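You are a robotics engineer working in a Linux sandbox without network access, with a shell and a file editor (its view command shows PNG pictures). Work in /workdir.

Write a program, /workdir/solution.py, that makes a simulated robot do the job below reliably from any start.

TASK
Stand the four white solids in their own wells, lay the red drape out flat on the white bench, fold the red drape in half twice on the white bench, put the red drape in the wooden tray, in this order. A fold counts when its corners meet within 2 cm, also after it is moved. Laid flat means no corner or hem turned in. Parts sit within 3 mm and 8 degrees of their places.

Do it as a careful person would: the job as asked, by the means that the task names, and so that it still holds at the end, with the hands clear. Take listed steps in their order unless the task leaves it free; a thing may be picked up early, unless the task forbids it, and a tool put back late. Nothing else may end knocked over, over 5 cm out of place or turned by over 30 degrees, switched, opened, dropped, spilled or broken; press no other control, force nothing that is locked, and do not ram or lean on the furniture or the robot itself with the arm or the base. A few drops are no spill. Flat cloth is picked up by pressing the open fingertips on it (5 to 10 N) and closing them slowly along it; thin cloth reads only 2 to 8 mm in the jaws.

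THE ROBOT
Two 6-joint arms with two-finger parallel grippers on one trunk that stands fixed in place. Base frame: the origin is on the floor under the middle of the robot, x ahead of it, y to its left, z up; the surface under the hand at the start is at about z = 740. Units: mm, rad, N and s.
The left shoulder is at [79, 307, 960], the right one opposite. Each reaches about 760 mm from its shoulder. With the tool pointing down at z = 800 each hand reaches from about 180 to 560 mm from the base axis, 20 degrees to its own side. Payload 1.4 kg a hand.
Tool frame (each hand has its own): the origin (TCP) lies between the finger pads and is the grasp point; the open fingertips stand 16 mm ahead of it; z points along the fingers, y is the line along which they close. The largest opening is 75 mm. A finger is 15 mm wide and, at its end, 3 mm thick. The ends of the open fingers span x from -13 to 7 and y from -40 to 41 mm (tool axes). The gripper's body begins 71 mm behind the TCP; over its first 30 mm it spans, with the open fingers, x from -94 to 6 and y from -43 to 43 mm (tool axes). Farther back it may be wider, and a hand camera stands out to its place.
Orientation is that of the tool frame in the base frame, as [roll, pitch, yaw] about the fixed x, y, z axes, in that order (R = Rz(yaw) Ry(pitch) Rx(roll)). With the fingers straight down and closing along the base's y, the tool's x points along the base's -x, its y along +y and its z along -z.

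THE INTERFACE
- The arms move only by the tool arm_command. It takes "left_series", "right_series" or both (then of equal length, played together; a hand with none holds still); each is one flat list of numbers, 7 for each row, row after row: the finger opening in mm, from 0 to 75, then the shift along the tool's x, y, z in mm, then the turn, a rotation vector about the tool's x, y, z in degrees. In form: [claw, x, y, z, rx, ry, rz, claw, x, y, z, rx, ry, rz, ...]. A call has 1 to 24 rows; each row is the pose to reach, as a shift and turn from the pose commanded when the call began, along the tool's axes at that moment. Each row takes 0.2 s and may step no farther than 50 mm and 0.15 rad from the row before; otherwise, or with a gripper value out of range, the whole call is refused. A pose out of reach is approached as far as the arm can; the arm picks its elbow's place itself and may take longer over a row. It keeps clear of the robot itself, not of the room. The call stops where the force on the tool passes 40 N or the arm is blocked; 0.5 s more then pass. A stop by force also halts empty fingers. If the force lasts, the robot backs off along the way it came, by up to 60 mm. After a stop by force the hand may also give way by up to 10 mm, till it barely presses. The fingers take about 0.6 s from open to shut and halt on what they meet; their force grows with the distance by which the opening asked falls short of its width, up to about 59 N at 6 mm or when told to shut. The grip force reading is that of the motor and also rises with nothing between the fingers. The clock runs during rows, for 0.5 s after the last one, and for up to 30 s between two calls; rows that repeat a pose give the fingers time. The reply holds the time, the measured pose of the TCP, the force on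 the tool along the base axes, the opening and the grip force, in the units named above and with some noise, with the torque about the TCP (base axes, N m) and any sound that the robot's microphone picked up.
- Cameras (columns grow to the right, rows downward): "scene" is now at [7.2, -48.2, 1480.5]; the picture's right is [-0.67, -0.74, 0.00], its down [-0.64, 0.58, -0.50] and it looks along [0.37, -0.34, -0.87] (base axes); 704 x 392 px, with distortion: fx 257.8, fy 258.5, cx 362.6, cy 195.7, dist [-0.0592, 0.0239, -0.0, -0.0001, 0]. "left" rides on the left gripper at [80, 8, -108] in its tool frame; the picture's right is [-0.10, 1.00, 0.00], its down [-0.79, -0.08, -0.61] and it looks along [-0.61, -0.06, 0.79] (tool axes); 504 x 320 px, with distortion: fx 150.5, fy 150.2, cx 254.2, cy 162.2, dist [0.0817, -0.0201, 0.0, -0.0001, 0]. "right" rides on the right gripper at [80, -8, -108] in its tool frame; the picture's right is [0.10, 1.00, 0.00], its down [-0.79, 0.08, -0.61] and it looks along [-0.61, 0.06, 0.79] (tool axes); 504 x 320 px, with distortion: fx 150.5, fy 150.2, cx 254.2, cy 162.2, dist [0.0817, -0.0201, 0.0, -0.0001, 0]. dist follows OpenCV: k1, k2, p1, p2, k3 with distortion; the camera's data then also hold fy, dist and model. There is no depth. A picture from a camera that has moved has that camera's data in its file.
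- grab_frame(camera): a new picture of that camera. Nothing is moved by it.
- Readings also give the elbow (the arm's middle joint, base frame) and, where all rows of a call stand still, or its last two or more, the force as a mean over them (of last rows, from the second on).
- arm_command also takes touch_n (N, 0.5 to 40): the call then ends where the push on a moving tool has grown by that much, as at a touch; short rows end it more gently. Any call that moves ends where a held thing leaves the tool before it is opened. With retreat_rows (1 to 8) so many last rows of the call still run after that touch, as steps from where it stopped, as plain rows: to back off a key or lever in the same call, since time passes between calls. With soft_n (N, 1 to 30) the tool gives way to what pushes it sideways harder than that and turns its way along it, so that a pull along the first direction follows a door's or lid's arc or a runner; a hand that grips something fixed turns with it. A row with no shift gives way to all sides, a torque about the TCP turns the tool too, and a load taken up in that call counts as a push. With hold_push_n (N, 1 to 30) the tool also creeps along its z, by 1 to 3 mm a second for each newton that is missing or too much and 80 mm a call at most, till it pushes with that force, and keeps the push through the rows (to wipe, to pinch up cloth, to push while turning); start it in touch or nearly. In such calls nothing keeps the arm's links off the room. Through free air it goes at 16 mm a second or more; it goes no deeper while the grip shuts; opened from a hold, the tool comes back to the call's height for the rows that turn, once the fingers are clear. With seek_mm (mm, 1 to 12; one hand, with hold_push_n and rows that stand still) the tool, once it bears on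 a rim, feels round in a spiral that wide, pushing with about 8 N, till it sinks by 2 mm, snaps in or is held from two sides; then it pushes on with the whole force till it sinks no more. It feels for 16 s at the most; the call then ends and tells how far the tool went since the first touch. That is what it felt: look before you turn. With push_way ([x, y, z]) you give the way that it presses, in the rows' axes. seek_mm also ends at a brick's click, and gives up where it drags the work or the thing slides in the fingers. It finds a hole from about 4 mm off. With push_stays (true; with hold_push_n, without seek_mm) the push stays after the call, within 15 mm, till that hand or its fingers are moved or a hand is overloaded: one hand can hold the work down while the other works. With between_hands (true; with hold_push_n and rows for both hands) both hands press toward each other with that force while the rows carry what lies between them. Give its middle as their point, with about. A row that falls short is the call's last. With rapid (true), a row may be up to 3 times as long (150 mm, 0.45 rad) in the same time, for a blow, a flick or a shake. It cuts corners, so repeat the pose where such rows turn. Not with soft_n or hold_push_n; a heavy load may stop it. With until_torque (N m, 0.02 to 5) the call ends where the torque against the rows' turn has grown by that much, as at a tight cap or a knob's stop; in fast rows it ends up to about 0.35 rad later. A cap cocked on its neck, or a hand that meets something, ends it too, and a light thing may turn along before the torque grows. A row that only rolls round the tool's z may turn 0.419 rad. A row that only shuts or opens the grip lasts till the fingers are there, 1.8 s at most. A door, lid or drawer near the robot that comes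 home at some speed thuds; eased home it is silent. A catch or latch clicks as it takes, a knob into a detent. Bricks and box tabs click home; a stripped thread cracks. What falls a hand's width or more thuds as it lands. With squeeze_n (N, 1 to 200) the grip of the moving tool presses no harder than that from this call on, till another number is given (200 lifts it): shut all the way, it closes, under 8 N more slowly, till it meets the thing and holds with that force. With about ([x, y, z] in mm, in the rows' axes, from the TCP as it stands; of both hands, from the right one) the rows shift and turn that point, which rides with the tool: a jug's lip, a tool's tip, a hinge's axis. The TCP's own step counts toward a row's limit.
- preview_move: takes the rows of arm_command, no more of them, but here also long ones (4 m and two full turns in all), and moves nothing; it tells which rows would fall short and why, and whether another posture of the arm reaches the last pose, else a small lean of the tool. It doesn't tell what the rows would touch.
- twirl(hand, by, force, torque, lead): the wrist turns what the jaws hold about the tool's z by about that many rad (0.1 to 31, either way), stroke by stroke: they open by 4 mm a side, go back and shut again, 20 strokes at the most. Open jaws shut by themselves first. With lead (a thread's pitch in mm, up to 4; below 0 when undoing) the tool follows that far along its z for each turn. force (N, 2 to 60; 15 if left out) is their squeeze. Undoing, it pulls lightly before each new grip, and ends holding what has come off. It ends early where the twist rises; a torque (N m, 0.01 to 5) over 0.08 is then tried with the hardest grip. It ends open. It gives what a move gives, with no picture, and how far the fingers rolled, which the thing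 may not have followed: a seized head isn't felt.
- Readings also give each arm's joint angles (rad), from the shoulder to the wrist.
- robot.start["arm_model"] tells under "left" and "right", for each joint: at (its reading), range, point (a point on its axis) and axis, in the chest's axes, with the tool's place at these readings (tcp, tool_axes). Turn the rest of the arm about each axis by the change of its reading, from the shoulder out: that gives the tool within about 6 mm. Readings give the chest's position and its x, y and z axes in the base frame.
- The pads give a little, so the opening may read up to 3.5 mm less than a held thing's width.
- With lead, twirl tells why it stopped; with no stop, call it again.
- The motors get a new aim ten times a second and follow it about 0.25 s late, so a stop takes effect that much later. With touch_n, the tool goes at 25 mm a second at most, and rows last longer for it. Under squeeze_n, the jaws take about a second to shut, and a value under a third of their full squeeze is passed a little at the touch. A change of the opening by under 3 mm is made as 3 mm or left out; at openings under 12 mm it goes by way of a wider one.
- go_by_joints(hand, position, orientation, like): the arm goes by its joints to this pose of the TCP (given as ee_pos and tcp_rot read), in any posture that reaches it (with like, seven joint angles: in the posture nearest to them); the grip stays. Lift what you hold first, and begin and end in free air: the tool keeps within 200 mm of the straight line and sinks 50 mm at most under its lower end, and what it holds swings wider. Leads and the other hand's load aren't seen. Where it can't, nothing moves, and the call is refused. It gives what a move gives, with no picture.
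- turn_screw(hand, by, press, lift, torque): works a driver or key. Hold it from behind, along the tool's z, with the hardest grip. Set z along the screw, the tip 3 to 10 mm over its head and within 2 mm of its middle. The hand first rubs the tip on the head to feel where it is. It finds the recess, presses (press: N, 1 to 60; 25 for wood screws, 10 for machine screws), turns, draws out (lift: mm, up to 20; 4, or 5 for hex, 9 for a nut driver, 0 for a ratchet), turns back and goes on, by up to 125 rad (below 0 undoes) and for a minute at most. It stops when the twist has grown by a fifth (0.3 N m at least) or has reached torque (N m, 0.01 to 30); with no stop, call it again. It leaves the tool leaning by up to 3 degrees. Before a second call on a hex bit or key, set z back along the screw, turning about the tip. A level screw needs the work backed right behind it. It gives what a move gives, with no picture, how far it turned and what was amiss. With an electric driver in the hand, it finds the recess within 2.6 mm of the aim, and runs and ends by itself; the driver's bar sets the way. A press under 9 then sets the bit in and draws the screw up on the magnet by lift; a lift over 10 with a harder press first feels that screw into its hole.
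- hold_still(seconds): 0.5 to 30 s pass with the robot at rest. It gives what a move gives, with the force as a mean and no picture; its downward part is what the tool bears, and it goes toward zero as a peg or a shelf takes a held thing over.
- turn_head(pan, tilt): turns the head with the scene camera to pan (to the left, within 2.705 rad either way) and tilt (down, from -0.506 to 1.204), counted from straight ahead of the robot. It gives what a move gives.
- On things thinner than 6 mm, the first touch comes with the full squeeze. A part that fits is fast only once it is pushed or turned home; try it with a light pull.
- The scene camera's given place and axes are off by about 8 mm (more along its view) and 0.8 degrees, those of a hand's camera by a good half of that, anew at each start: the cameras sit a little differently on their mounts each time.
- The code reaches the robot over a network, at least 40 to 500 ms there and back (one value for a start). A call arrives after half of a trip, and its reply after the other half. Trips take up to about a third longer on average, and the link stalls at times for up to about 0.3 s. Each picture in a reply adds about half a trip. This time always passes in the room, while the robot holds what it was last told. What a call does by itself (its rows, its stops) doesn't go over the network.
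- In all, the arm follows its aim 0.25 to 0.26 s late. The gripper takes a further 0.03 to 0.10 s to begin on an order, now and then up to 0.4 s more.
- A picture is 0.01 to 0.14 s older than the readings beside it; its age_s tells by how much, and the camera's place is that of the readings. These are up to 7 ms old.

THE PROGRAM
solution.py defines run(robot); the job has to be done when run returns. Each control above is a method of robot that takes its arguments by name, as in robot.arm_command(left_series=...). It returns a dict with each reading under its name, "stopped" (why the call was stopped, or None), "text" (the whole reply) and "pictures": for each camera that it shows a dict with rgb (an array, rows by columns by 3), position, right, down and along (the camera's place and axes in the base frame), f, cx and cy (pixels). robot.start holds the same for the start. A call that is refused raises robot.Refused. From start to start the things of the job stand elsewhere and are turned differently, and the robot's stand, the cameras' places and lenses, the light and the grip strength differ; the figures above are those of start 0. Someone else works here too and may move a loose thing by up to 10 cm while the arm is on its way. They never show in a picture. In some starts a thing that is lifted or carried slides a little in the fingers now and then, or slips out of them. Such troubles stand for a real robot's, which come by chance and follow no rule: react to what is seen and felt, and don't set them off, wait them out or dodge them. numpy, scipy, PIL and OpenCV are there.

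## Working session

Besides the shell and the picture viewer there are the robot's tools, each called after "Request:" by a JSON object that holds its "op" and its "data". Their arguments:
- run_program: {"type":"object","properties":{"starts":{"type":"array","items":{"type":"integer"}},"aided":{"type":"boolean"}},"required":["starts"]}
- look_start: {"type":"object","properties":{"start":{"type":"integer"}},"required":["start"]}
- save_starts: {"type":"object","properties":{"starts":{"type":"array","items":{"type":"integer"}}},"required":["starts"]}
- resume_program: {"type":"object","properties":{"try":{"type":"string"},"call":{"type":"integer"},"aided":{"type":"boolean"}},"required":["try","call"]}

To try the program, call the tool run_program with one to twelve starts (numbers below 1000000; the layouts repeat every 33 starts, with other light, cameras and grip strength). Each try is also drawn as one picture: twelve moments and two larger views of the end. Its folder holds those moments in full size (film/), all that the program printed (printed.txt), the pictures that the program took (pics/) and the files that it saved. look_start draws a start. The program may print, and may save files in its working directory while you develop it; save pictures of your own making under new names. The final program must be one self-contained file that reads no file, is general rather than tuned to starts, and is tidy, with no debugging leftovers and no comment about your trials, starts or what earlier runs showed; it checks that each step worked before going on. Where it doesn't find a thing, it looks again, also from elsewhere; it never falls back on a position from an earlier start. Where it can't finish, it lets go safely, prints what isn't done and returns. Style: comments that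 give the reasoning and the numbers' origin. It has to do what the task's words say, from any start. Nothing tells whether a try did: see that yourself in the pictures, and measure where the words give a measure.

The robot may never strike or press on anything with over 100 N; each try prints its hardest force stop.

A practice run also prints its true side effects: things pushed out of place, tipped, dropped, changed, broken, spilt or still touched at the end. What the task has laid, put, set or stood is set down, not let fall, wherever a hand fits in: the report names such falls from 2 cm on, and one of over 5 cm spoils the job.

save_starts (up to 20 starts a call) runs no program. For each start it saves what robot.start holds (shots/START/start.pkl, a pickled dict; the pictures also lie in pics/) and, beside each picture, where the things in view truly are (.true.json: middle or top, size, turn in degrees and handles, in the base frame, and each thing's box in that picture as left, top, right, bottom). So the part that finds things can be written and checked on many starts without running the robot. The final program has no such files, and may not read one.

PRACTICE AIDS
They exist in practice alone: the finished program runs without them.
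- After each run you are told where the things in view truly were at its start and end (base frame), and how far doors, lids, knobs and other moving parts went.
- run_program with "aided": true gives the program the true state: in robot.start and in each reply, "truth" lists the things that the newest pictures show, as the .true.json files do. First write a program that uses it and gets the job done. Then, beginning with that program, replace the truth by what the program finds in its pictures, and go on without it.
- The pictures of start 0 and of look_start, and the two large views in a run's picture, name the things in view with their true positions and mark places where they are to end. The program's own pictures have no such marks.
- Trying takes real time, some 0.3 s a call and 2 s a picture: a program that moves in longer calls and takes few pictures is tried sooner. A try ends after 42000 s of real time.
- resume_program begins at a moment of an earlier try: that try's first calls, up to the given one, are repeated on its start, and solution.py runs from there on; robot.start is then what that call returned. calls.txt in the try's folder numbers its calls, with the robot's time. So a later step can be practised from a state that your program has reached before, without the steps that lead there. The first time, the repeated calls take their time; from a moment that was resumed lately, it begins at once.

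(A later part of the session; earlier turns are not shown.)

```bash
cd /workdir && cat src/80_spread.py; cat /tmp/cm2.py
```

```text
# ------------------------------------------------------- spreading the drape

LAYS = 40     # in all; most heaps lie flat after two to five, a folded drape after some more
BLUNT = 11.0  # blur alone rounds a corner off by up to so much
CORNER = 0.3  # from this cornerness on, a tip is taken for one of the drape's own corners
HANG = DRAPE - 28          # how much of the drape hangs from a pinched edge
PLEATED_HANG = DRAPE - 48  # and from a pleated hem
DEEP = 120.0  # so much cloth beyond a grip weighs enough to open its crease in the next lay
DRAWN_BY = 25.0  # how far inside its hems the drape is pressed when it is slid


def near_hem(sheet):
    """The left and the right end of the side of a prism that faces the robot."""
    return sheet.place(sheet.corners[1:3])


def is_spread(quad):
    """Whether all four hems lie out, whatever the corners look like."""
    return quad.outline.area > 0.82 * DRAPE ** 2 and abs(quad.lengths - DRAPE).max() < 50 and quad.waves.max() < 35


def is_unrolled(quad):
    """Whether no hem is turned in; that would take two or three of the cloth's 17 mm kinks off a side."""
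    return is_spread(quad) and (DRAPE - quad.lengths).max() < 24 and quad.waves.max() < 20


def flaw(quad):
    """How far the drape is from flat; above 1, a ridge or a corner would spoil the folds.

    Slack along the sides hides where their middle is. The other two hems can be pulled taut.
    """
    slack, diagonals = DRAPE - quad.lengths, norm(quad.corners[:2] - quad.corners[2:])
    return max(*slack / [16, 30, 16, 30], np.ptp(diagonals) / 30, quad.blunt.max() / BLUNT, quad.waves.max() / 12)


class Edge:
    """A stretch of the outline, anticlockwise from one tip to another."""

    def __init__(self, outline, a, b):
        self.tips, self.span, way = (a, b), norm(b.p - a.p), unit(b.p - a.p)
        self.across = np.cross(UP, way)
        points = outline.run(a.index, (b.index - a.index) % len(outline.points) * OUTLINE_STEP)
        self.share = len(points) / len(outline.points)
        self.bulge, self.hollow = ((a.p - points) @ self.across).max(), ((points - a.p) @ self.across).max()

    @property
    def likeness(self):
        """How much it looks like a whole hem, from 0 to about 1."""
        straight = 1 / (1 + (self.bulge / 20) ** 2 + (self.hollow / 40) ** 2)
        return np.prod([tip.cornerness + 0.2 for tip in self.tips]) * straight * (1 - abs(1 - self.span / DRAPE)) ** 2

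    @property
    def is_hem(self):
        """A hem that is rolled in is shorter than this, and a fold between two corners bulges."""
        return (-45 < self.span - DRAPE < 13 and self.bulge < 22 and self.hollow < 15
                and max(tip.cornerness for tip in self.tips) > CORNER)


class Spreading:
    """The second step: from a heap to a flat square.

    Two tips of the outline are lifted, pulled apart and drawn over the bench, till a whole
    hem trails out. Then the drape is lifted by that hem and laid again.
    """

    def __init__(self, hands):
        self.cell, self.hands, self.site = hands.cell, hands, None
        self.lays = 0        # how many have been begun
        self.by_hem = 0      # how often on end it has been laid by a hem
        self.last_held = []  # where the hands let go
        self.missed = []     # where they have got no hold since then
        self.folded = False  # whether folds that went wrong are to be undone

    def look(self):
        view, site = self.cell.glance(), self.site
        self.site = clear_site(self.cell, site)
        quad = Quad(Outline(view if self.site is site else self.cell.glance()), self.site.yaw)
        drape("spread"); keep(self.cell, site=(self.site.p, self.site.R), by_hem=self.by_hem); show(quad.outline.view, [], "spread", [quad.outline.points])  # dev
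        if is_spread(quad): print("   flaw %.2f" % flaw(quad), norm(quad.corners[:2] - quad.corners[2:])); sides("spread")  # dev
        return quad

    def run(self):
        tolerance, mishaps = 1.0, 0
        while self.lays < LAYS and mishaps < 6:
            self.lays += 1
            try:
                quad = self.look()
                if is_unrolled(quad):
                    for side, ends in [(3, [0, 3]), (1, [1, 2])] * (not mishaps):
                        self.hands.smooth(*quad.corners[ends], -quad.out[side])
                    quad = self.look()
                    if is_spread(quad) and flaw(quad) < tolerance and quad.blunt.max() < BLUNT + 2:
                        return
                    # The head's camera may see it a little small, however well it lies.
                    tolerance = min(1.4, tolerance + 0.1)
                self.folded &= quad.outline.area < 0.54 * DRAPE ** 2 and np.median(quad.waves) < 12
                self.lay_anew(quad)
                mishaps = 0
            except Failed as trouble:
                print(f"Taking the drape anew: {trouble}.")
                self.hands.give_up(self.site)
                mishaps += 1
        raise Failed("the drape would not lie flat")

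    def lay_anew(self, quad):
        grips, turn, by_hem = self.choose(quad)
        self.missed += [grip.pinch.inner for grip in grips]
        if type(grips[0].pinch) is Dab:
            self.hands.draw(quad.outline, np.array([grip.pinch.p for grip in grips]),
                            self.landing().mean(0) + DRAWN_BY * self.site.R[:, 0], turn)
            return
        self.hands.approach(grips, quad.outline)
        # Where a flap may lie, only the top layer is taken: a fold that is gripped stays folded.
        self.take(grips, FIRM if by_hem or is_spread(quad) or type(grips[-1].pinch) is Pinch else LIGHT)
        self.by_hem = by_hem * (self.by_hem + 1)
        if by_hem:
            self.lay_by_hem()
        elif len(grips) == 2:
            self.lay(turn)
        else:
            self.trail(*grips)
        self.missed = []
        self.last_held = [at_height(fingertips(grip.arm.goal), BENCH_Z) for grip in grips] * (len(grips) == 2)

    def landing(self):
        """Where the ends of a hem are set down: on the site's near side, or as little beyond as both hands need."""
        places = (near_hem(self.site) + shift * self.site.R[:, 0] for shift in range(0, 61, 10))
        return next((ends for ends in places if self.hands.pair(*self.hands.toes(ends))), near_hem(self.site))

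    def promise(self, tip):
        """A factor that makes a tip the less worth trying, the more often it has been tried in vain."""
        return 0.3 ** sum(norm(tip.p - p) < 60 for p in self.missed)

    def edges(self, outline):
        """Edges with their merits, the one that is likeliest to be a hem first."""
        edges = []
        for a, b in itertools.permutations(outline.tips(), 2):
            edge = Edge(outline, a, b)
            merit = edge.likeness * self.promise(a) * self.promise(b) * self.cell.chance.uniform(0.7, 1)
            # The same grips would only give the same shape again.
            if self.last_held and cdist([a.p, b.p], self.last_held).min(1).max() < 70:
                merit *= 0.1 + 0.5 * a.cornerness * b.cornerness
            edges += [(merit, edge)] * bool(edge.span > 170 and edge.share < 0.55)
        return sorted(edges, key=first, reverse=True)

    def turn(self, left, right):
        """The turn that lines two places up with the site."""
        return wrap(self.site.yaw + np.pi / 2 - heading(left - right))

    def tip_pleats(self, outline, tip, across):
        """Pleats on a tip, if possible so deep that the flap beyond them opens again."""
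        pleats = [pleat for deeper in (25.0, 0.0) for pleat in corner_pleats(tip, across, deeper)
                  if outline.lack(pleat.inner) < -11 and outline.lack(pleat.outer) < -6]
        for pleat in pleats:
            pleat.merit += norm(pleat.outer - tip.p) / 150
        return pleats or corner_pleats(tip, across, 0.0)

    def heap_grips(self, outline):
        """Grips on a heap's front; a gathered square keeps its hems round the outside, so that is about one hem."""
        back, leftward = self.cell.bench.R.T[:2]
        left = outline.end(leftward - back)
        for forward in 0.35, 0.8, 1.6:
            right = outline.end(-leftward - forward * back)
            pinches = [pinch for pinch in tip_pinches(right.p, (back, leftward), 2 * back) if outline.lack(pinch.inner) < -10]
            if pinches:
                yield self.hands.pair(corner_pleats(left, back, 12.0), pinches), self.turn(left.p, right.p), False

    def deep_grips(self, quad):
        """Grips on both sides, to turn the drape over: that brings the far hem near and brushes it on its other face."""
        away = unit(quad.middles[3] - quad.middles[1])
        beyond = min(DRAPE - DEEP, norm(quad.middles[3] - quad.middles[1]) - 70)
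        ends = quad.outline.chord(quad.middles[3] - beyond * away, np.cross(away, UP))
        return self.hands.pair(*zip(middle_pleats(*ends))), self.turn(*ends), False

    def sliding_grips(self, tips, ways):
        """Grips by which an edge that faces the robot is slid nearer, unless it lies there already."""
        turn, far = abs(self.turn(*tips)), norm(np.mean(tips, 0) - self.landing().mean(0))
        return turn < 0.8 and (turn > 0.2 or far > 30) and self.hands.pair(*(
            dabs(tip + DRAWN_BY * sum(hems), hems[0]) for tip, hems in zip(tips, ways)))

    def choose(self, quad):
        """The grips for the next lay, the turn that lines them up with the site, and whether they hold a hem."""
        for grips, turn, by_hem in self.choices(quad):
            if grips and abs(turn) < 1.9:
                return grips, turn, by_hem
        raise Failed("no part of the drape is within reach")

    def hem_choices(self, ends, tips):
        """Grips on a hem, or if that lies too far off, those by which it is first slid nearer."""
        ways, turn = hem_ways(*ends), self.turn(*ends)
        yield self.hands.hem_pair([diagonal_pleat(*end) for end in zip(tips, ways)], self.landing()), turn, True
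        yield self.sliding_grips(tips, ways), turn, False

    def edge_choice(self, outline, edges):
        """The best grips on the two tips of an edge."""
        best = 0.0, None, 0.0
        for merit, edge in edges:
            for tips in itertools.permutations(edge.tips):
                turn = self.turn(tips[0].p, tips[1].p)
                if merit > best[0] and abs(turn) < 1.9:
                    grips = self.hands.pair(*(self.tip_pleats(outline, tip, edge.across) for tip in tips))
                    # Fingers that close along the lifted edge curl the hems beside it.
                    share = np.prod([0.3 + 0.7 * (grip.pinch.way @ edge.across) ** 4 for grip in grips or ()])
                    if share < 0.5 or not grips:
                        slide = tips == edge.tips and self.sliding_grips(*zip(*((tip.p, tip.hems) for tip in tips)))
                        grips, share = (slide, 0.5) if slide else (grips, share * bool(grips))
                    if grips: print("  pair %.3f %.2f" % (merit, share), [(t.p[:2].round().tolist(), round(float(t.cornerness), 2), is_corner(t.p)) for t in tips])  # dev
                    best = max(best, (merit * share * (1 - 0.15 * turn ** 2), grips, turn), key=first)
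        return *best[1:], False

    def choices(self, quad):
        outline, edges = quad.outline, self.edges(quad.outline)[:12]
        if outline.area < 0.38 * DRAPE ** 2 and len(self.missed) < 4 and not self.last_held:
            yield from self.heap_grips(outline)
        if is_spread(quad) and len(self.missed) < 8:
            near = quad.corners[1:3]
            # A lay by the hem takes out slack and brushes out the far hem, but leaves the held one rolled in.
            if self.by_hem < 1 + is_unrolled(quad) and quad.blunt[slice(4) if self.by_hem else slice(1, 3)].max() < BLUNT:
                yield from self.hem_choices(near, near + np.maximum(quad.blunt[1:3, None], 0) * unit(quad.p - near))
            yield self.deep_grips(quad)
        if not self.by_hem and not self.folded:
            for tips in (edge.tips for _, edge in edges if edge.is_hem and self.promise(edge.tips[0]) > 0.05):
                yield from self.hem_choices(*[np.array([tip.p for tip in tips])] * 2)
        if outline.area > 0.7 * DRAPE ** 2 and self.by_hem and len(self.missed) < 4:
            yield self.deep_grips(quad)
        yield self.edge_choice(outline, edges)
        for tip in sorted(outline.tips(), reverse=True,
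                          key=lambda tip: self.promise(tip) * (tip.cornerness + self.cell.chance.uniform(0, 0.5))):
            yield self.hands.grips(self.cell.nearest_arm(tip.p), self.tip_pleats(outline, tip, tip.hems[0]))[:1], 0.0, False

    def take(self, grips, force):
        """Pinch; a hand that gets nothing tries again, harder and farther in, as a raised tip looks farther out than it is."""
        self.hands.pinch(grips, force)
        for grip in grips:
            for more in 1.5, 5.0:
                if grip.arm.width < EMPTY:
                    deeper = type(grip.pinch)(grip.pinch.inner + (6 + 3 * more) * grip.pinch.way, grip.pinch.way)
                    self.hands.pinch([Grip(grip.arm, deeper, grip.yaw, grip.lean)], force + more)
            if grip.arm.width < EMPTY:
                raise Moved("the fingers got no cloth")

    def hang(self):
        """How far the drape hangs down from the fingers, as the head sees it."""
        view, drops = self.cell.look(), np.arange(0, HANG + 10, 8)
        left, right = (fingertips(arm.pose) for arm in self.cell.arms)
        spots = left + np.outer(np.linspace(-0.2, 1.2, 21), right - left) - drops[:, None, None] * UP
        show(view, [], "hang", [spots.reshape(-1, 3)[::3]], 1)  # dev
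        return drops[sample(np.uint8(view.red), view.project(spots)).any(1)].max(initial=210)

    def lay(self, turn):
        """Lift the drape clear, pull it taut and draw it away over the bench, so that its free corners come to lie near."""
        hands, site = self.hands, self.site
        hands.raise_both(120, rest=0)
        hands.carry(hands.abreast(site, hands.span, (-40, HANG + 45)), rz(turn), step=35)
        span = hands.stretch(560)
        # The head misjudges the hang by up to 45 mm, and a hem that touches the bench on the way in is tucked under on the way out.
        top = min(self.hang() + 45, HANG + 10)
        hands.carry(hands.abreast(site, span, (-170, top + 25), (-190, top)), rest=4)
        print("   hangs", top); trace(self.cell, "hangs", site, False)  # dev
        # The way begins shallow and is longer than the drape, so that the bench brushes the hem out.
        span = min(span, DRAPE)
        end = self.farthest(span, 40, np.arange(min(top - 90, 250), 120, -20))
        hands.carry(hands.abreast(site, span, (-30, top - 85), (end - 15, 45), (end, 25)), step=28)
        hands.release(site.R[:, 0])

    def lay_by_hem(self):
        """The same toward the robot, so that it lands with the same face up and the pleats can be opened again."""
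        hands, site = self.hands, self.site
        grips = hands.landing(self.landing())
        # The cloth hangs flat from fingers that close square to it and point along its diagonals.
        hanging = {grip.arm: tilted(side * site.R[:, 1], 45) @ rz(side * np.pi / 4) @ grip.R
                   for grip, side in zip(grips, (1, -1))}
        hands.raise_both(120, rest=0)
        hands.carry(hands.abreast(site, hands.span, (40, PLEATED_HANG + 45)), hands.turns_to(hanging), step=35)
        span = hands.stretch(520)
        # The longer the way back, the tauter the drape lands.
        x = self.farthest(span, PLEATED_HANG + 22, np.arange(310, 200, -20))
        hands.carry(hands.abreast(site, span, (x, PLEATED_HANG + 22), (x, PLEATED_HANG)), rest=4)
        trace(self.cell, "hang", site, False)  # dev
        hands.set_down(grips, span)

    def farthest(self, span, height, stations):
        """The first of some stations on the site's axis over which the drape can be held, else the last."""
        cell, site = self.cell, self.site
        for x in stations[:-1]:
            sheet = site.at(site.place((x - HALF) * level(0)))
            corners = sheet.place(sheet.corners)
            # A hem hangs some 15 mm narrower on either side than it lies.
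            room = min(cell.edge_gap(corners).min() + 25, cell.wall_gap(corners, 0) + 5, room_round(sheet, [cell.holder]) + 5)
            if (x < HALF or room > 0) and self.hands.can_hold(self.hands.abreast(site, span, (x, height))):
                print("   farthest", x, "of", stations[0])  # dev
                return x
        print("   farthest", stations[-1], "of", stations[0])  # dev
        return stations[-1]

    def trail(self, grip):
        """With one hand, string the drape out across the site, where both hands get at it."""
        side = -SIDE[grip.arm.hand]
        way = self.site.place(np.array([[0, -60 * side, HANG], [0, 170 * side, 20]]))
        self.hands.carry({grip.arm: [fingertips(grip.arm.goal) + 200 * UP, *way]}, step=20)
        self.hands.release(side * self.site.R[:, 1])
exec(open('/workdir/tools/lib.py').read())
def corner_seen(view, place, hems):
    steps = np.arange(-35, 75)
    spots = at_height(place, CLOTH_Z) + np.dstack(np.meshgrid(steps, steps, indexing="ij")) @ np.array(hems)
    pixels = np.float32(view.project(spots.reshape(-1,3))).reshape(len(steps),len(steps),2)
    redness = cv2.remap(cv2.GaussianBlur(view.colour @ np.float32([1, -2, 1]),(0,0),SIG), pixels, None, cv2.INTER_LINEAR)
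    cloth = cv2.morphologyEx(np.uint8(redness > np.maximum(0.45 * cv2.dilate(redness, disc(3)), TH)), cv2.MORPH_OPEN, disc(1))
    if cloth.sum()<1000: return np.nan
    tip = np.argwhere(cloth); tip=tip[tip.sum(1).argmin()]
    hem = [np.median(c[:, t + 8:t + 45].argmax(0)) for c, t in ((cloth, tip[1]), (cloth.T, tip[0]))]
    return (tip.sum() - sum(hem)) / 2 ** 0.5
rows=[]
for f in sorted(glob.glob('/workdir/runs/16[356]_*/dbg_*_end?.pkl')):
    v,_,_,T=load_dbg(f); d=T['red drape']; o=np.array(d['own_corners'],float)
    s=norm(o-np.roll(o,-1,0))
    if s.min()<300: continue
    i=norm((o-v.p)[:,:2]).argmin(); hems=[unit((o[(i+k)%4]-o[i])*[1,1,0]) for k in (1,-1)]
    dg=unit(hems[0]+hems[1]); hems=[rz(np.pi/4)@dg,rz(-np.pi/4)@dg]
    p=at_height(o[i],CLOTH_Z); r=[]
    for SIG,TH in ((.5,.05),(.5,.07),(.7,.06),(.5,.1)): r.append(corner_seen(v,p,hems))
    short=393-max(s[i],s[i-1]); t=(v.p-p)@dg/(v.p[2]-740)
    rows.append((r[1],f.split('/')[-2][:3]+'_'+f.split('start')[1].replace('dbg_','')[:-4],i,o[i,2]-740,short,t,r))
print(len(rows),'nan',sum(np.isnan(r[0]) for r in rows))
for r in sorted([r for r in rows if not np.isnan(r[0])],key=lambda r:-r[0]):
    if r[0]>4.5 or r[3]>10 or r[4]>10: print('%-22s c%d z%2d short%3d t%5.2f'%r[1:6],np.round(r[6],1))
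print(np.nanpercentile([r[6] for r in rows if r[3]<5 and r[4]<5],[5,25,50,75,95],axis=0))
```

```bash
cd /workdir && cat src/00_head.py src/20_motion.py src/30_view.py
```

```text
"""Seat four solids in their wells, then spread, fold and stow a drape."""
import copy
import itertools
import re

import cv2
import numpy as np
from scipy.optimize import least_squares
from scipy.spatial.distance import cdist
from scipy.spatial.transform import Rotation

BENCH_Z = 740.0
UP = np.array([0.0, 0.0, 1.0])


class Failed(Exception):
    """A step could not be done; the text says why."""


class Stopped(Failed):
    """A move ended before its last row."""


class Moved(Failed):
    """A thing is not where it was seen, or was not gripped; nothing is spoilt yet."""


def rx(a):
    c, s = np.cos(a), np.sin(a)
    return np.array([[1, 0, 0], [0, c, -s], [0, s, c]])


def ry(a):
    c, s = np.cos(a), np.sin(a)
    return np.array([[c, 0, s], [0, 1, 0], [-s, 0, c]])


def rz(a):
    c, s = np.cos(a), np.sin(a)
    return np.array([[c, -s, 0], [s, c, 0], [0, 0, 1]])


def turn_matrix(vector):
    return cv2.Rodrigues(np.asarray(vector, float))[0]


def turn_vector(matrix):
    return cv2.Rodrigues(np.asarray(matrix, float))[0].ravel()


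def norm(v):
    return np.linalg.norm(v, axis=-1)


def unit(v):
    v = np.asarray(v, float)
    return v / np.maximum(norm(v), 1e-9)[..., None]


def heading(v):
    return np.arctan2(v[1], v[0])


def level(angle):
    """The level unit vector with that heading."""
    return np.array([np.cos(angle), np.sin(angle), 0.0])


def wrap(angle, period=2 * np.pi):
    return (angle + period / 2) % period - period / 2


def at_height(p, z):
    return np.array([p[0], p[1], z], float)


def first(items):
    return items[0]
# -------------------------------------------------------------------- motion

# The joints are springs (N m per rad) with dry friction: each comes to rest
# short of its aim by DEAD_BAND, half the width of its hysteresis loop.
STIFFNESS = np.array([80.0, 80.0, 80.0, 10.0, 10.0, 10.0])
DEAD_BAND = np.radians([0.3, 1.45, 1.0, 0.8, 0.65, 0.55])
# Behind the motor, each link trails by the play of its gear.
GEAR_PLAY = np.radians([0.14, 0.08, 0.04, 0.04, 0.07, 0.08])
JITTER = np.radians(0.15)  # the scatter of where a joint comes to rest
ROW_MM, ROW_RAD, CALL_ROWS = 48.0, 0.145, 24  # just inside arm_command's limits
ARMS_APART = 25.0  # each arm may trail its command by some 10 mm
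DETOURS = sorted(itertools.product(range(0, 121, 20), range(-60, 121, 20)), key=lambda d: np.hypot(*d))
LIFT = 95.0  # how far a hand comes straight down and goes straight up
CLEAR_Z = BENCH_Z + 115  # a hand above this passes over everything on the bench


def spread_over(knots, count, way=None):
    """So many even steps through knots that lie so far along a way; the first knot is left out."""
    way = np.arange(len(knots)) if way is None else way
    return np.array([np.interp(np.linspace(0, way[-1], count + 1)[1:], way, k) for k in np.transpose(knots)]).T


class Arm:
    """One arm: what it was told, what it reads, and how its readings err."""

    def __init__(self, hand, reading):
        self.hand, self.shoulder = hand, SHOULDER[hand]
        self.ahead = inverse(hand, self.shoulder + [300, 0, -100], tool_turn(0))
        self.set_error(np.zeros(12))
        self.wall = level(0), 1000.0  # the way to the wall behind the bench and its distance, once they are known
        self.update(reading)
        self.told, self.claw = self.read, OPEN  # the pose that the next rows count from
        self.forget_aim()

    def forget_aim(self):
        self.drag = np.zeros(6)  # the way that each joint last moved, -1 to 1
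        self.aim = self.q        # the true joint angles that are aimed at
        self.push = np.zeros(3)  # the force that the tool is asked to exert
        self.trim = np.zeros(6)  # what settling has added to the command

    def set_error(self, error):
        """Six joint offsets, then a shift and a turn of the whole arm.

        The shift is counted at a tool ahead of the shoulder, where it is least.
        """
        self.error, self.offset, self.turn = error, error[:6], turn_matrix(error[9:])
        read, true = (forward(self.hand, self.ahead + d)[0] for d in (0, self.offset))
        self.shift = read + error[6:9] - self.turn @ true

    def tool(self, q):
        """The true pose of the tool at true joint angles."""
        p, R = forward(self.hand, q)
        return self.turn @ p + self.shift, self.turn @ R

    def joints(self, p, R):
        return inverse(self.hand, (p - self.shift) @ self.turn, self.turn.T @ R)

    def update(self, reading):
        turn = Rotation.from_euler("xyz", reading[self.hand + "_tcp_rot"]).as_matrix()
        self.read = (np.array(reading[self.hand + "_ee_pos"], float), turn)
        self.width = float(reading[self.hand + "_width"])
        self.force = np.array(reading[self.hand + "_contact_force"], float)

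    @property
    def q(self):
        return inverse(self.hand, *self.read) + self.offset - GEAR_PLAY * self.drag

    @property
    def pose(self):
        return self.tool(self.q)

    @property
    def goal(self):
        return self.tool(self.aim)

    def leeways(self, p, R):
        """About the radians left to the joint stops, to singular elbow, wrist and shoulder, to robot, wall and bench."""
        q = self.joints(p, R)
        short = norm(self.tool(q)[0] - p) if q[2] <= ELBOW_STRAIGHT else 0.0
        centres, radii = p + OPEN_HAND[:, :3] @ R.T, OPEN_HAND[:, 3]
        # Within 0.35 rad of a straight elbow, its friction alone reads as 40 N and stops the arm.
        return np.append(np.minimum(q - self.offset - Q_LOW, Q_HIGH + self.offset - q),
                         [0.5 * (q[2] - ELBOW_STRAIGHT - 0.35) - short / 100, 1.25 - abs(q[4] - np.pi / 2),
                          (norm((p - R @ HAND - self.shoulder)[:2]) - 45) / 300,
                          (body_gap(self.hand, q - self.offset) - 10) / 150,
                          (self.wall[1] - centres @ self.wall[0] - radii).min() / 200,
                          (centres[:, 2] - radii - BENCH_Z)[BEHIND_FINGERS].min() / 70])

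    def leeway(self, p, R):
        return self.leeways(p, R).min()

    def line(self, p, R=None, step=30.0, rows=1, start=None):
        """Joint rows that take the tool along a straight line."""
        p0, R0 = start or self.goal
        turn = turn_vector(R0.T @ (R0 if R is None else R))
        n = int(np.ceil(max(rows, norm(p - p0) / step, norm(turn) * 280 / step)))
        return [self.joints(p0 + t * (p - p0), R0 @ turn_matrix(t * turn))
                for t in np.arange(1, n + 1) / n]

    def swing(self, p, R, floor=CLEAR_Z, step=40.0):
        """Joint rows to a pose: by the joints, but over floor and round the robot itself."""
        def cleared(q):
            place, turn = self.tool(q)
            lowest = (place[2] + OPEN_HAND[:, :3] @ turn[2] - OPEN_HAND[:, 3]).min()
            place = place + max(0.0, floor - lowest) * UP
            out = level(heading(place - self.shoulder))
            for rise, away in DETOURS:
                if self.leeway(place + rise * UP + away * out, turn) > enough:
                    return self.joints(place + rise * UP + away * out, turn)
            return q

        enough = min(0.08, self.leeway(p, R), self.leeway(*self.goal)) - 0.01
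        end = self.joints(p, R)
        knots = np.array([self.aim, *map(cleared, np.linspace(self.aim, end, 25)), end])
        poses = [self.tool(q) for q in knots]
        way = np.cumsum([0] + [max(norm(b[0] - a[0]), 300 * norm(turn_vector(a[1].T @ b[1])), 1e-3)
                               for a, b in zip(poses, poses[1:])])
        self.trim = np.zeros(6)
        return spread_over(knots, int(np.ceil(way[-1] / step)), way)

    def order(self, q, push):
        """The pose to command so that the joints come to q and the tool exerts push."""
        self.drag = np.clip(self.drag + (q - self.aim) / 0.002, -1, 1)
        self.aim, self.push = q, push
        points, _, p, _ = chain(self.hand, q)
        band = DEAD_BAND.copy()
        # The shoulder's friction grows with its load, so with the wrist's reach.
        band[1] *= 0.55 + 0.45 * norm((points[3] - points[1])[:2]) / 380
        spring = jacobian(self.hand, q)[:3].T @ push / 1000 / STIFFNESS
        told = q - self.offset + self.drag * (band + GEAR_PLAY) + spring + self.trim
        told[2] = max(told[2], ELBOW_STRAIGHT + 0.1)
        return forward(self.hand, np.clip(told, Q_LOW + 0.04, Q_HIGH - 0.04))

    def make_up(self):
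        """Add to the command what each joint still lacks, where that is more than its jitter."""
        lack = self.aim - self.q
        matters = abs(lack) > JITTER + GEAR_PLAY
        # A joint that has gone too far must cross its dead band again, and then tends to jump.
        back = matters & (lack * self.drag < 0)
        self.trim += matters * lack - back * np.sign(lack) * 2 * JITTER
        self.drag = np.where(matters, np.sign(lack), self.drag)


def in_short_rows(tracks):
    """The same tracks, with rows put in wherever a step is longer than arm_command takes."""
    rows = {arm: [arm.told] for arm in tracks}
    for poses in zip(*tracks.values()):
        steps = [(p - old[-1][0], turn_vector(old[-1][1].T @ R), claw)
                 for (p, R, claw), old in zip(poses, rows.values())]
        parts = int(max(max(norm(shift) / ROW_MM, norm(turn) / ROW_RAD) for shift, turn, _ in steps)) + 1
        for (shift, turn, claw), old in zip(steps, rows.values()):
            p, R = old[-1][:2]
            old += [(p + t * shift, R @ turn_matrix(t * turn), claw) for t in np.arange(1, parts + 1) / parts]
    return {arm: old[1:] for arm, old in rows.items()}


class Rig:
    """The robot with its two arms."""

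    def __init__(self, robot):
        self.robot = robot
        self.left, self.right = self.arms = [Arm(hand, robot.start) for hand in SIDE]
        self.reply = robot.start

    def note(self, reply):
        self.reply = reply
        for arm in self.arms:
            arm.update(reply)

    def play(self, paths, claw=None, push=(0, 0, 0), rest=2):
        """Run joint rows ({arm: rows}) while the opening and the push ramp to new values, for all or by arm.

        The wrists need two rows of rest to catch up.
        """
        n = max(len(path) for path in paths.values())
        tracks = {arm: [] for arm in paths}
        for arm, path in paths.items():
            claw0, push0 = arm.claw, arm.push
            claw1, push1 = (value[arm] if isinstance(value, dict) else value for value in (claw, push))
            claw1 = claw0 if claw1 is None else claw1
            for t, q in zip(np.arange(1, n + 1) / n, spread_over([arm.aim, *path], n)):
                pose = arm.order(q, push0 + t * (np.asarray(push1) - push0))
                opening = claw0 + t * (claw1 - claw0)
                # To narrow openings the fingers go by way of a wider one, which would ruck the cloth up.
                tracks[arm].append((*pose, opening * (opening > 13)))
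            tracks[arm] += tracks[arm][-1:] * rest
        self.follow(tracks)

    def follow(self, tracks):
        """Command poses ({arm: [(place, turn, opening)]}), call after call.

        A joint that sticks in its dead band can stop a call as blocked, and a change in a pinched
        fold as a lost load. These are worth going on after, as is a joint that grazes its end.
        """
        stops = 0
        while any(tracks.values()):
            tracks = in_short_rows(tracks)
            done = min(CALL_ROWS, *map(len, tracks.values()))
            series = {}
            for arm, track in tracks.items():
                p0, R0 = arm.told
                series[arm.hand + "_series"] = [
                    float(x) for p, R, claw in track[:done]
                    for x in (np.clip(claw, 0, OPEN), *(R0.T @ (p - p0)), *np.degrees(turn_vector(R0.T @ R)))]
            self.note(self.robot.arm_command(**series))
            short = re.search(".*out of reach.*", self.reply["text"])
            trouble = self.reply["stopped"] or (short and short[0])
            if trouble:
                print("  !", trouble[:150], [a.width for a in tracks])  # dev
                row = re.search(r"row (\d+)", trouble)
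                done, stops = min(done, int(row[1])) if row else done, stops + 1 + ("outside" in trouble)
            for arm, track in tracks.items():
                arm.told, arm.claw = track[done - 1][:2], track[done - 1][2]
                if trouble:
                    self.resync(arm)
            if trouble and (stops > 3 or not re.search("blocked|left the|at its end|this posture", trouble)):
                for arm in tracks:
                    arm.forget_aim()
                raise Stopped(trouble)
            tracks = {arm: track[done - bool(trouble and not short):] for arm, track in tracks.items()}

    def resync(self, arm):
        """Make the commanded pose known again by commanding the present one in the base frame."""
        p, R = arm.told = arm.read
        try:
            self.note(self.robot.go_by_joints(
                hand=arm.hand, position=p.tolist(),
                orientation=Rotation.from_matrix(R).as_euler("xyz").tolist(),
                like=list(self.reply[arm.hand + "_joint angles"])))
        except self.robot.Refused as refusal:
            print("The commanded pose is taken from the reading:", refusal)

    def move(self, arm, p, R=None, step=30.0, **options):
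        self.play({arm: arm.line(p, R, step)}, **options)

    def stay(self, arms, rows, **options):
        """Rows in which only the opening or the push changes."""
        self.play({arm: [arm.aim] * rows for arm in arms}, **options)

    def settle(self, arms, within=2.5, tries=3):
        """Correct the command till the tools read within so many mm of their goals."""
        for _ in range(tries):
            off = [arm for arm in arms if norm(arm.pose[0] - arm.goal[0]) > within]
            if not off:
                return
            for arm in off:
                arm.make_up()
            self.stay(off, 2, rest=0)

    def travel(self, arm, p, R, floor=CLEAR_Z, **options):
        self.travel_all({arm: (p, R)}, floor, **options)

    def travel_all(self, poses, floor=CLEAR_Z, **options):
        """Swing arms to poses ({arm: pose}), bowing outward or one after the other if that keeps them apart."""
        def gaps(rows):
            return np.array([arms_gap(*(dict(zip(rows, row)).get(arm, arm.aim) for arm in self.arms))
                             for row in zip(*rows.values())])

        paths = {arm: [arm.aim, *arm.swing(*pose, floor)] for arm, pose in poses.items()}
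        n, choices = max(map(len, paths.values())) - 1, []
        bow = np.outer(np.minimum(1, 2 * np.sin(np.linspace(0, np.pi, n + 1)[1:])), [-1, 0, 0, 0, 0, 0])
        enough = min(ARMS_APART, *gaps({arm: (path[0], path[-1]) for arm, path in paths.items()})) - 2
        for aside, late in itertools.product((0.0, 0.15, 0.3, 0.5, 0.7), (None, *paths)[:2 * len(paths) - 1]):
            rows = {arm: spread_over(path, n) + aside * bow for arm, path in paths.items()}
            if aside and min(arm.leeway(*arm.tool(q)) for arm in rows for q in rows[arm]) < 0:
                continue
            if late:
                rows = {arm: np.pad(rows[arm], [(n, 0) if arm is late else (0, n), (0, 0)], "edge") for arm in rows}
            choices.append((gaps(rows).min(), rows))
            if choices[-1][0] > enough:
                break
        self.play(max(choices, key=first)[1], **options)

    def let_go(self, arms, claw):
        """Ease the push, open and rise from where the hands truly are."""
        poses = {arm: arm.pose for arm in arms}
        for arm in arms:
            arm.trim = np.zeros(6)
        self.play({arm: arm.line(*pose) for arm, pose in poses.items()}, rest=1)
        self.stay(arms, 3, claw=claw, rest=1)
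        self.play({arm: arm.line(p + np.clip(CLEAR_Z + 45 - p[2], 0, LIFT) * UP, step=12)
                   for arm, (p, _) in poses.items()})

    def back_off(self, arms):
        """After a stop: take the hands a little up and toward their shoulders, as far as they go."""
        for arm in arms:
            arm.forget_aim()
            try:
                back = at_height(arm.shoulder - arm.goal[0], 0)
                self.move(arm, arm.goal[0] + (norm(back) - 300) / 5 * unit(back) + 40 * UP, step=20)
            except Stopped as trouble:
                print(f"The {arm.hand} hand is held up: {trouble}")

    def park(self, arms, tries=4):
        """Swing arms, folded short, to their own sides, out of the scene camera's way."""
        poses = {}
        for arm in arms:
            yaw = -SIDE[arm.hand] * np.radians(118)
            place = arm.shoulder + 210 * level(yaw) + 20 * UP
            if norm(arm.goal[0] - place) > 30:
                poses[arm] = place, tool_turn(yaw)
        try:
            if poses:
                self.travel_all(poses)
        except Stopped:
            if tries == 1:
                raise
            self.back_off(poses)
            self.park(arms, tries - 1)
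# ------------------------------------------------------------------ pictures

BRIGHTER = np.array([1.0, 1.0, 1.0]) / 3
LESS_WARM = np.array([-1.0, 0.0, 1.0])
# The outline of a finger as its own hand's camera sees it, from the root of
# the pad over the tip to the back: tool x, y outward from the pad, tool z.
FINGER = np.array([[-43.9, 0.0, -38.0], [-7.6, 0.0, 16.2], [6.5, 0.0, 16.0],
                   [6.5, 1.8, 16.0], [8.5, 5.6, -14.7], [10.6, 17.8, -50.0]])


def sample(image, uv):
    """Bilinear values of an image at pixel places of any shape."""
    grid = uv.reshape(-1, uv.shape[-2], 2).astype(np.float32)
    values = cv2.remap(image, grid, None, cv2.INTER_LINEAR, borderMode=cv2.BORDER_REPLICATE)
    return values.reshape(uv.shape[:-1] + image.shape[2:])


def disc(radius):
    return cv2.getStructuringElement(cv2.MORPH_ELLIPSE, (2 * int(radius) + 1,) * 2)


def fill_hull(mask, uv):
    cv2.fillConvexPoly(mask, cv2.convexHull(np.round(uv * 16).astype(np.int32)), 1, shift=4)


def given_place(picture):
    axes = np.array([picture["right"], picture["down"], picture["along"]], float).T
    return np.array(picture["position"], float), Rotation.from_matrix(axes).as_matrix()


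class Camera:
    """A camera, and how far it sits off the place that is given for it."""

    def __init__(self, name, start, arm=None):
        self.name, self.arm = name, arm
        self.error = np.zeros(6)  # shift and turn in its own axes
        if arm:
            p, R = given_place(start["pictures"][name])
            self.mount = np.array([80.0, -8.0 * SIDE[name], -108.0]), arm.read[1].T @ R
            # Its pictures' places differ from the arm's readings by a constant.
            self.bias = p - arm.read[0] - arm.read[1] @ self.mount[0]

    def set_error(self, error):
        self.error = error

    def corrected(self, p, R):
        return p + R @ self.error[:3], R @ turn_matrix(self.error[3:])


class View:
    """A picture, balanced so that the bench is white, and where it was taken."""

    def __init__(self, camera, picture):
        self.camera, self.given = camera, given_place(picture)
        self.focal = np.float32([picture["f"], picture.get("fy", picture["f"])])
        self.centre = np.float32([picture["cx"], picture["cy"]])
        self.k1, self.k2 = map(float, picture.get("dist", (0, 0))[:2])
        arm = camera.arm
        if arm:
            R = self.given[1] @ camera.mount[1].T
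            p = self.given[0] - camera.bias - R @ camera.mount[0]
            self.q = inverse(arm.hand, p, R) - GEAR_PLAY * arm.drag
            self.width = arm.width
        self.locate()

        rgb = cv2.GaussianBlur(np.asarray(picture["rgb"], np.float32), (0, 0), 0.6)
        pixels = rgb[::4, ::4].reshape(-1, 3)
        pixels = pixels[pixels.max(1) < 250]  # clipped ones have lost their colour cast
        self.colour = rgb / np.median(pixels[pixels.min(1) >= np.percentile(pixels.min(1), 75)], 0)
        self.grey = self.colour.mean(2)
        r, g, b = np.log(cv2.GaussianBlur(self.colour, (0, 0), 0.7) + 0.04).transpose(2, 0, 1)
        # Log colour ratios: the holder and tray are yellower than floor, door and drape.
        self.wood = (r - b > 0.45) & (g - b > 0.22) & (r - g < 0.6)
        self.red = (r - g > 0.4) & (g - b < 0.2) & ~self.wood
        self.pale = self.wood | (r - b > 0.22) & (g - b > 0.42 * (r - b))  # glare leaves wood only its hue
        self.blue = b - r > 0.25
        self.white = (abs(r - b) < 0.25) & (r - g < 0.2) & (self.grey > 0.2)
        self.mask_robot()
        self.bench = self.open & self.white & (self.grey > 0.38)  # shadows are lighter than that, the hands darker
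        self.evidence = {}

    def locate(self):
        """Place the view by the present calibration."""
        arm = self.camera.arm
        if arm:
            p, R = self.tool = arm.tool(self.q + arm.offset)
            shift, turn = self.camera.corrected(*self.camera.mount)
            self.p, self.R = p + R @ shift, R @ turn
        else:
            self.p, self.R = self.camera.corrected(*self.given)

    def mask_robot(self):
        """Set self.open: 1 where neither the own hand nor the robot's plate is in the way."""
        hidden = np.zeros(self.grey.shape, np.uint8)
        if self.camera.arm:
            finger = np.vstack([FINGER, [[11, 21, -68], [-70, 0, -68], [-70, 21, -68]]]) + [0, self.width / 2, 0]
            body = np.array(list(itertools.product((-94, 10), (-50, 50), (-58, -100))))
            for part in (finger, finger * [1, -1, 1], body):
                fill_hull(hidden, self.project(self.tool[0] + part @ self.tool[1].T))
        else:
            corners = np.array(list(itertools.product((-1, 1), repeat=3)))
            fill_hull(hidden, self.project(PLATE_CENTRE + corners * PLATE_HALF))
        hidden[[0, -1]] = hidden[:, [0, -1]] = 1
        self.open = 1 - cv2.dilate(hidden, disc(3))

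    def mask_arm(self, arm):
        """Take an arm out of the open part of a scene view."""
        hidden, ring = np.zeros_like(self.open), np.array([level(angle) for angle in np.arange(8) * np.pi / 4])
        for centre, radius in zip(arm_balls(arm.hand, arm.q), LINK_RADII):
            fill_hull(hidden, self.project(centre + (radius + 15) * ring @ self.R.T))
        self.open &= 1 - hidden

    def stretch(self, x):
        r2 = np.minimum(x[..., :1] ** 2 + x[..., 1:] ** 2, 4.0)
        return 1 + r2 * (self.k1 + self.k2 * r2)

    def pixel(self, local):
        x = local[..., :2] / np.maximum(local[..., 2:], 1)
        return x * self.stretch(x) * self.focal + self.centre

    def project(self, points):
        return self.pixel((points - self.p) @ self.R)

    def on_plane(self, uv, z):
        x = bent = (np.asarray(uv, float) - self.centre) / self.focal
        for _ in range(12):
            x = bent / self.stretch(x)
        ray = np.concatenate([x, np.ones_like(x[..., :1])], -1) @ self.R.T
        return self.p + ray * (z - self.p[2]) / np.minimum(ray[..., 2:], -1e-3)

    def normals(self, points, along, out):
        """Pixels of edge points, and there the picture's normals on the side of out."""
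        uv, ahead, beside = self.project(np.array([points, points + along, points + out]))
        normal = unit((ahead - uv)[:, ::-1] * [1, -1])
        return uv, normal * np.where(((beside - uv) * normal).sum(1) < 0, -1, 1)[:, None]

    def seek_edges(self, uv, normal, contrast, reach):
        """Distance along each normal to the best edge within reach pixels, and its strength.

        contrast is the colour change expected along the normal; None takes any.
        """
        steps = np.arange(-reach - 1, reach + 1.01, 0.5)
        profile = sample(self.colour, uv[:, None] + steps[:, None] * normal[:, None])
        slope = profile[:, 2:] - profile[:, :-2]
        slope = norm(slope) / 3 ** 0.5 if contrast is None else slope @ contrast
        before, here, after, steps = slope[:, :-2], slope[:, 1:-1], slope[:, 2:], steps[2:-2]
        peaks = np.where((here >= before) & (here >= after), here, 0)
        best = np.arange(len(uv)), np.argmax(peaks * np.exp(-(steps / reach) ** 2), 1)
        lean = (after - before)[best] / np.maximum((2 * here - before - after)[best], 1e-6)
        return steps[best[1]] + 0.25 * np.clip(lean, -1, 1), peaks[best]
```

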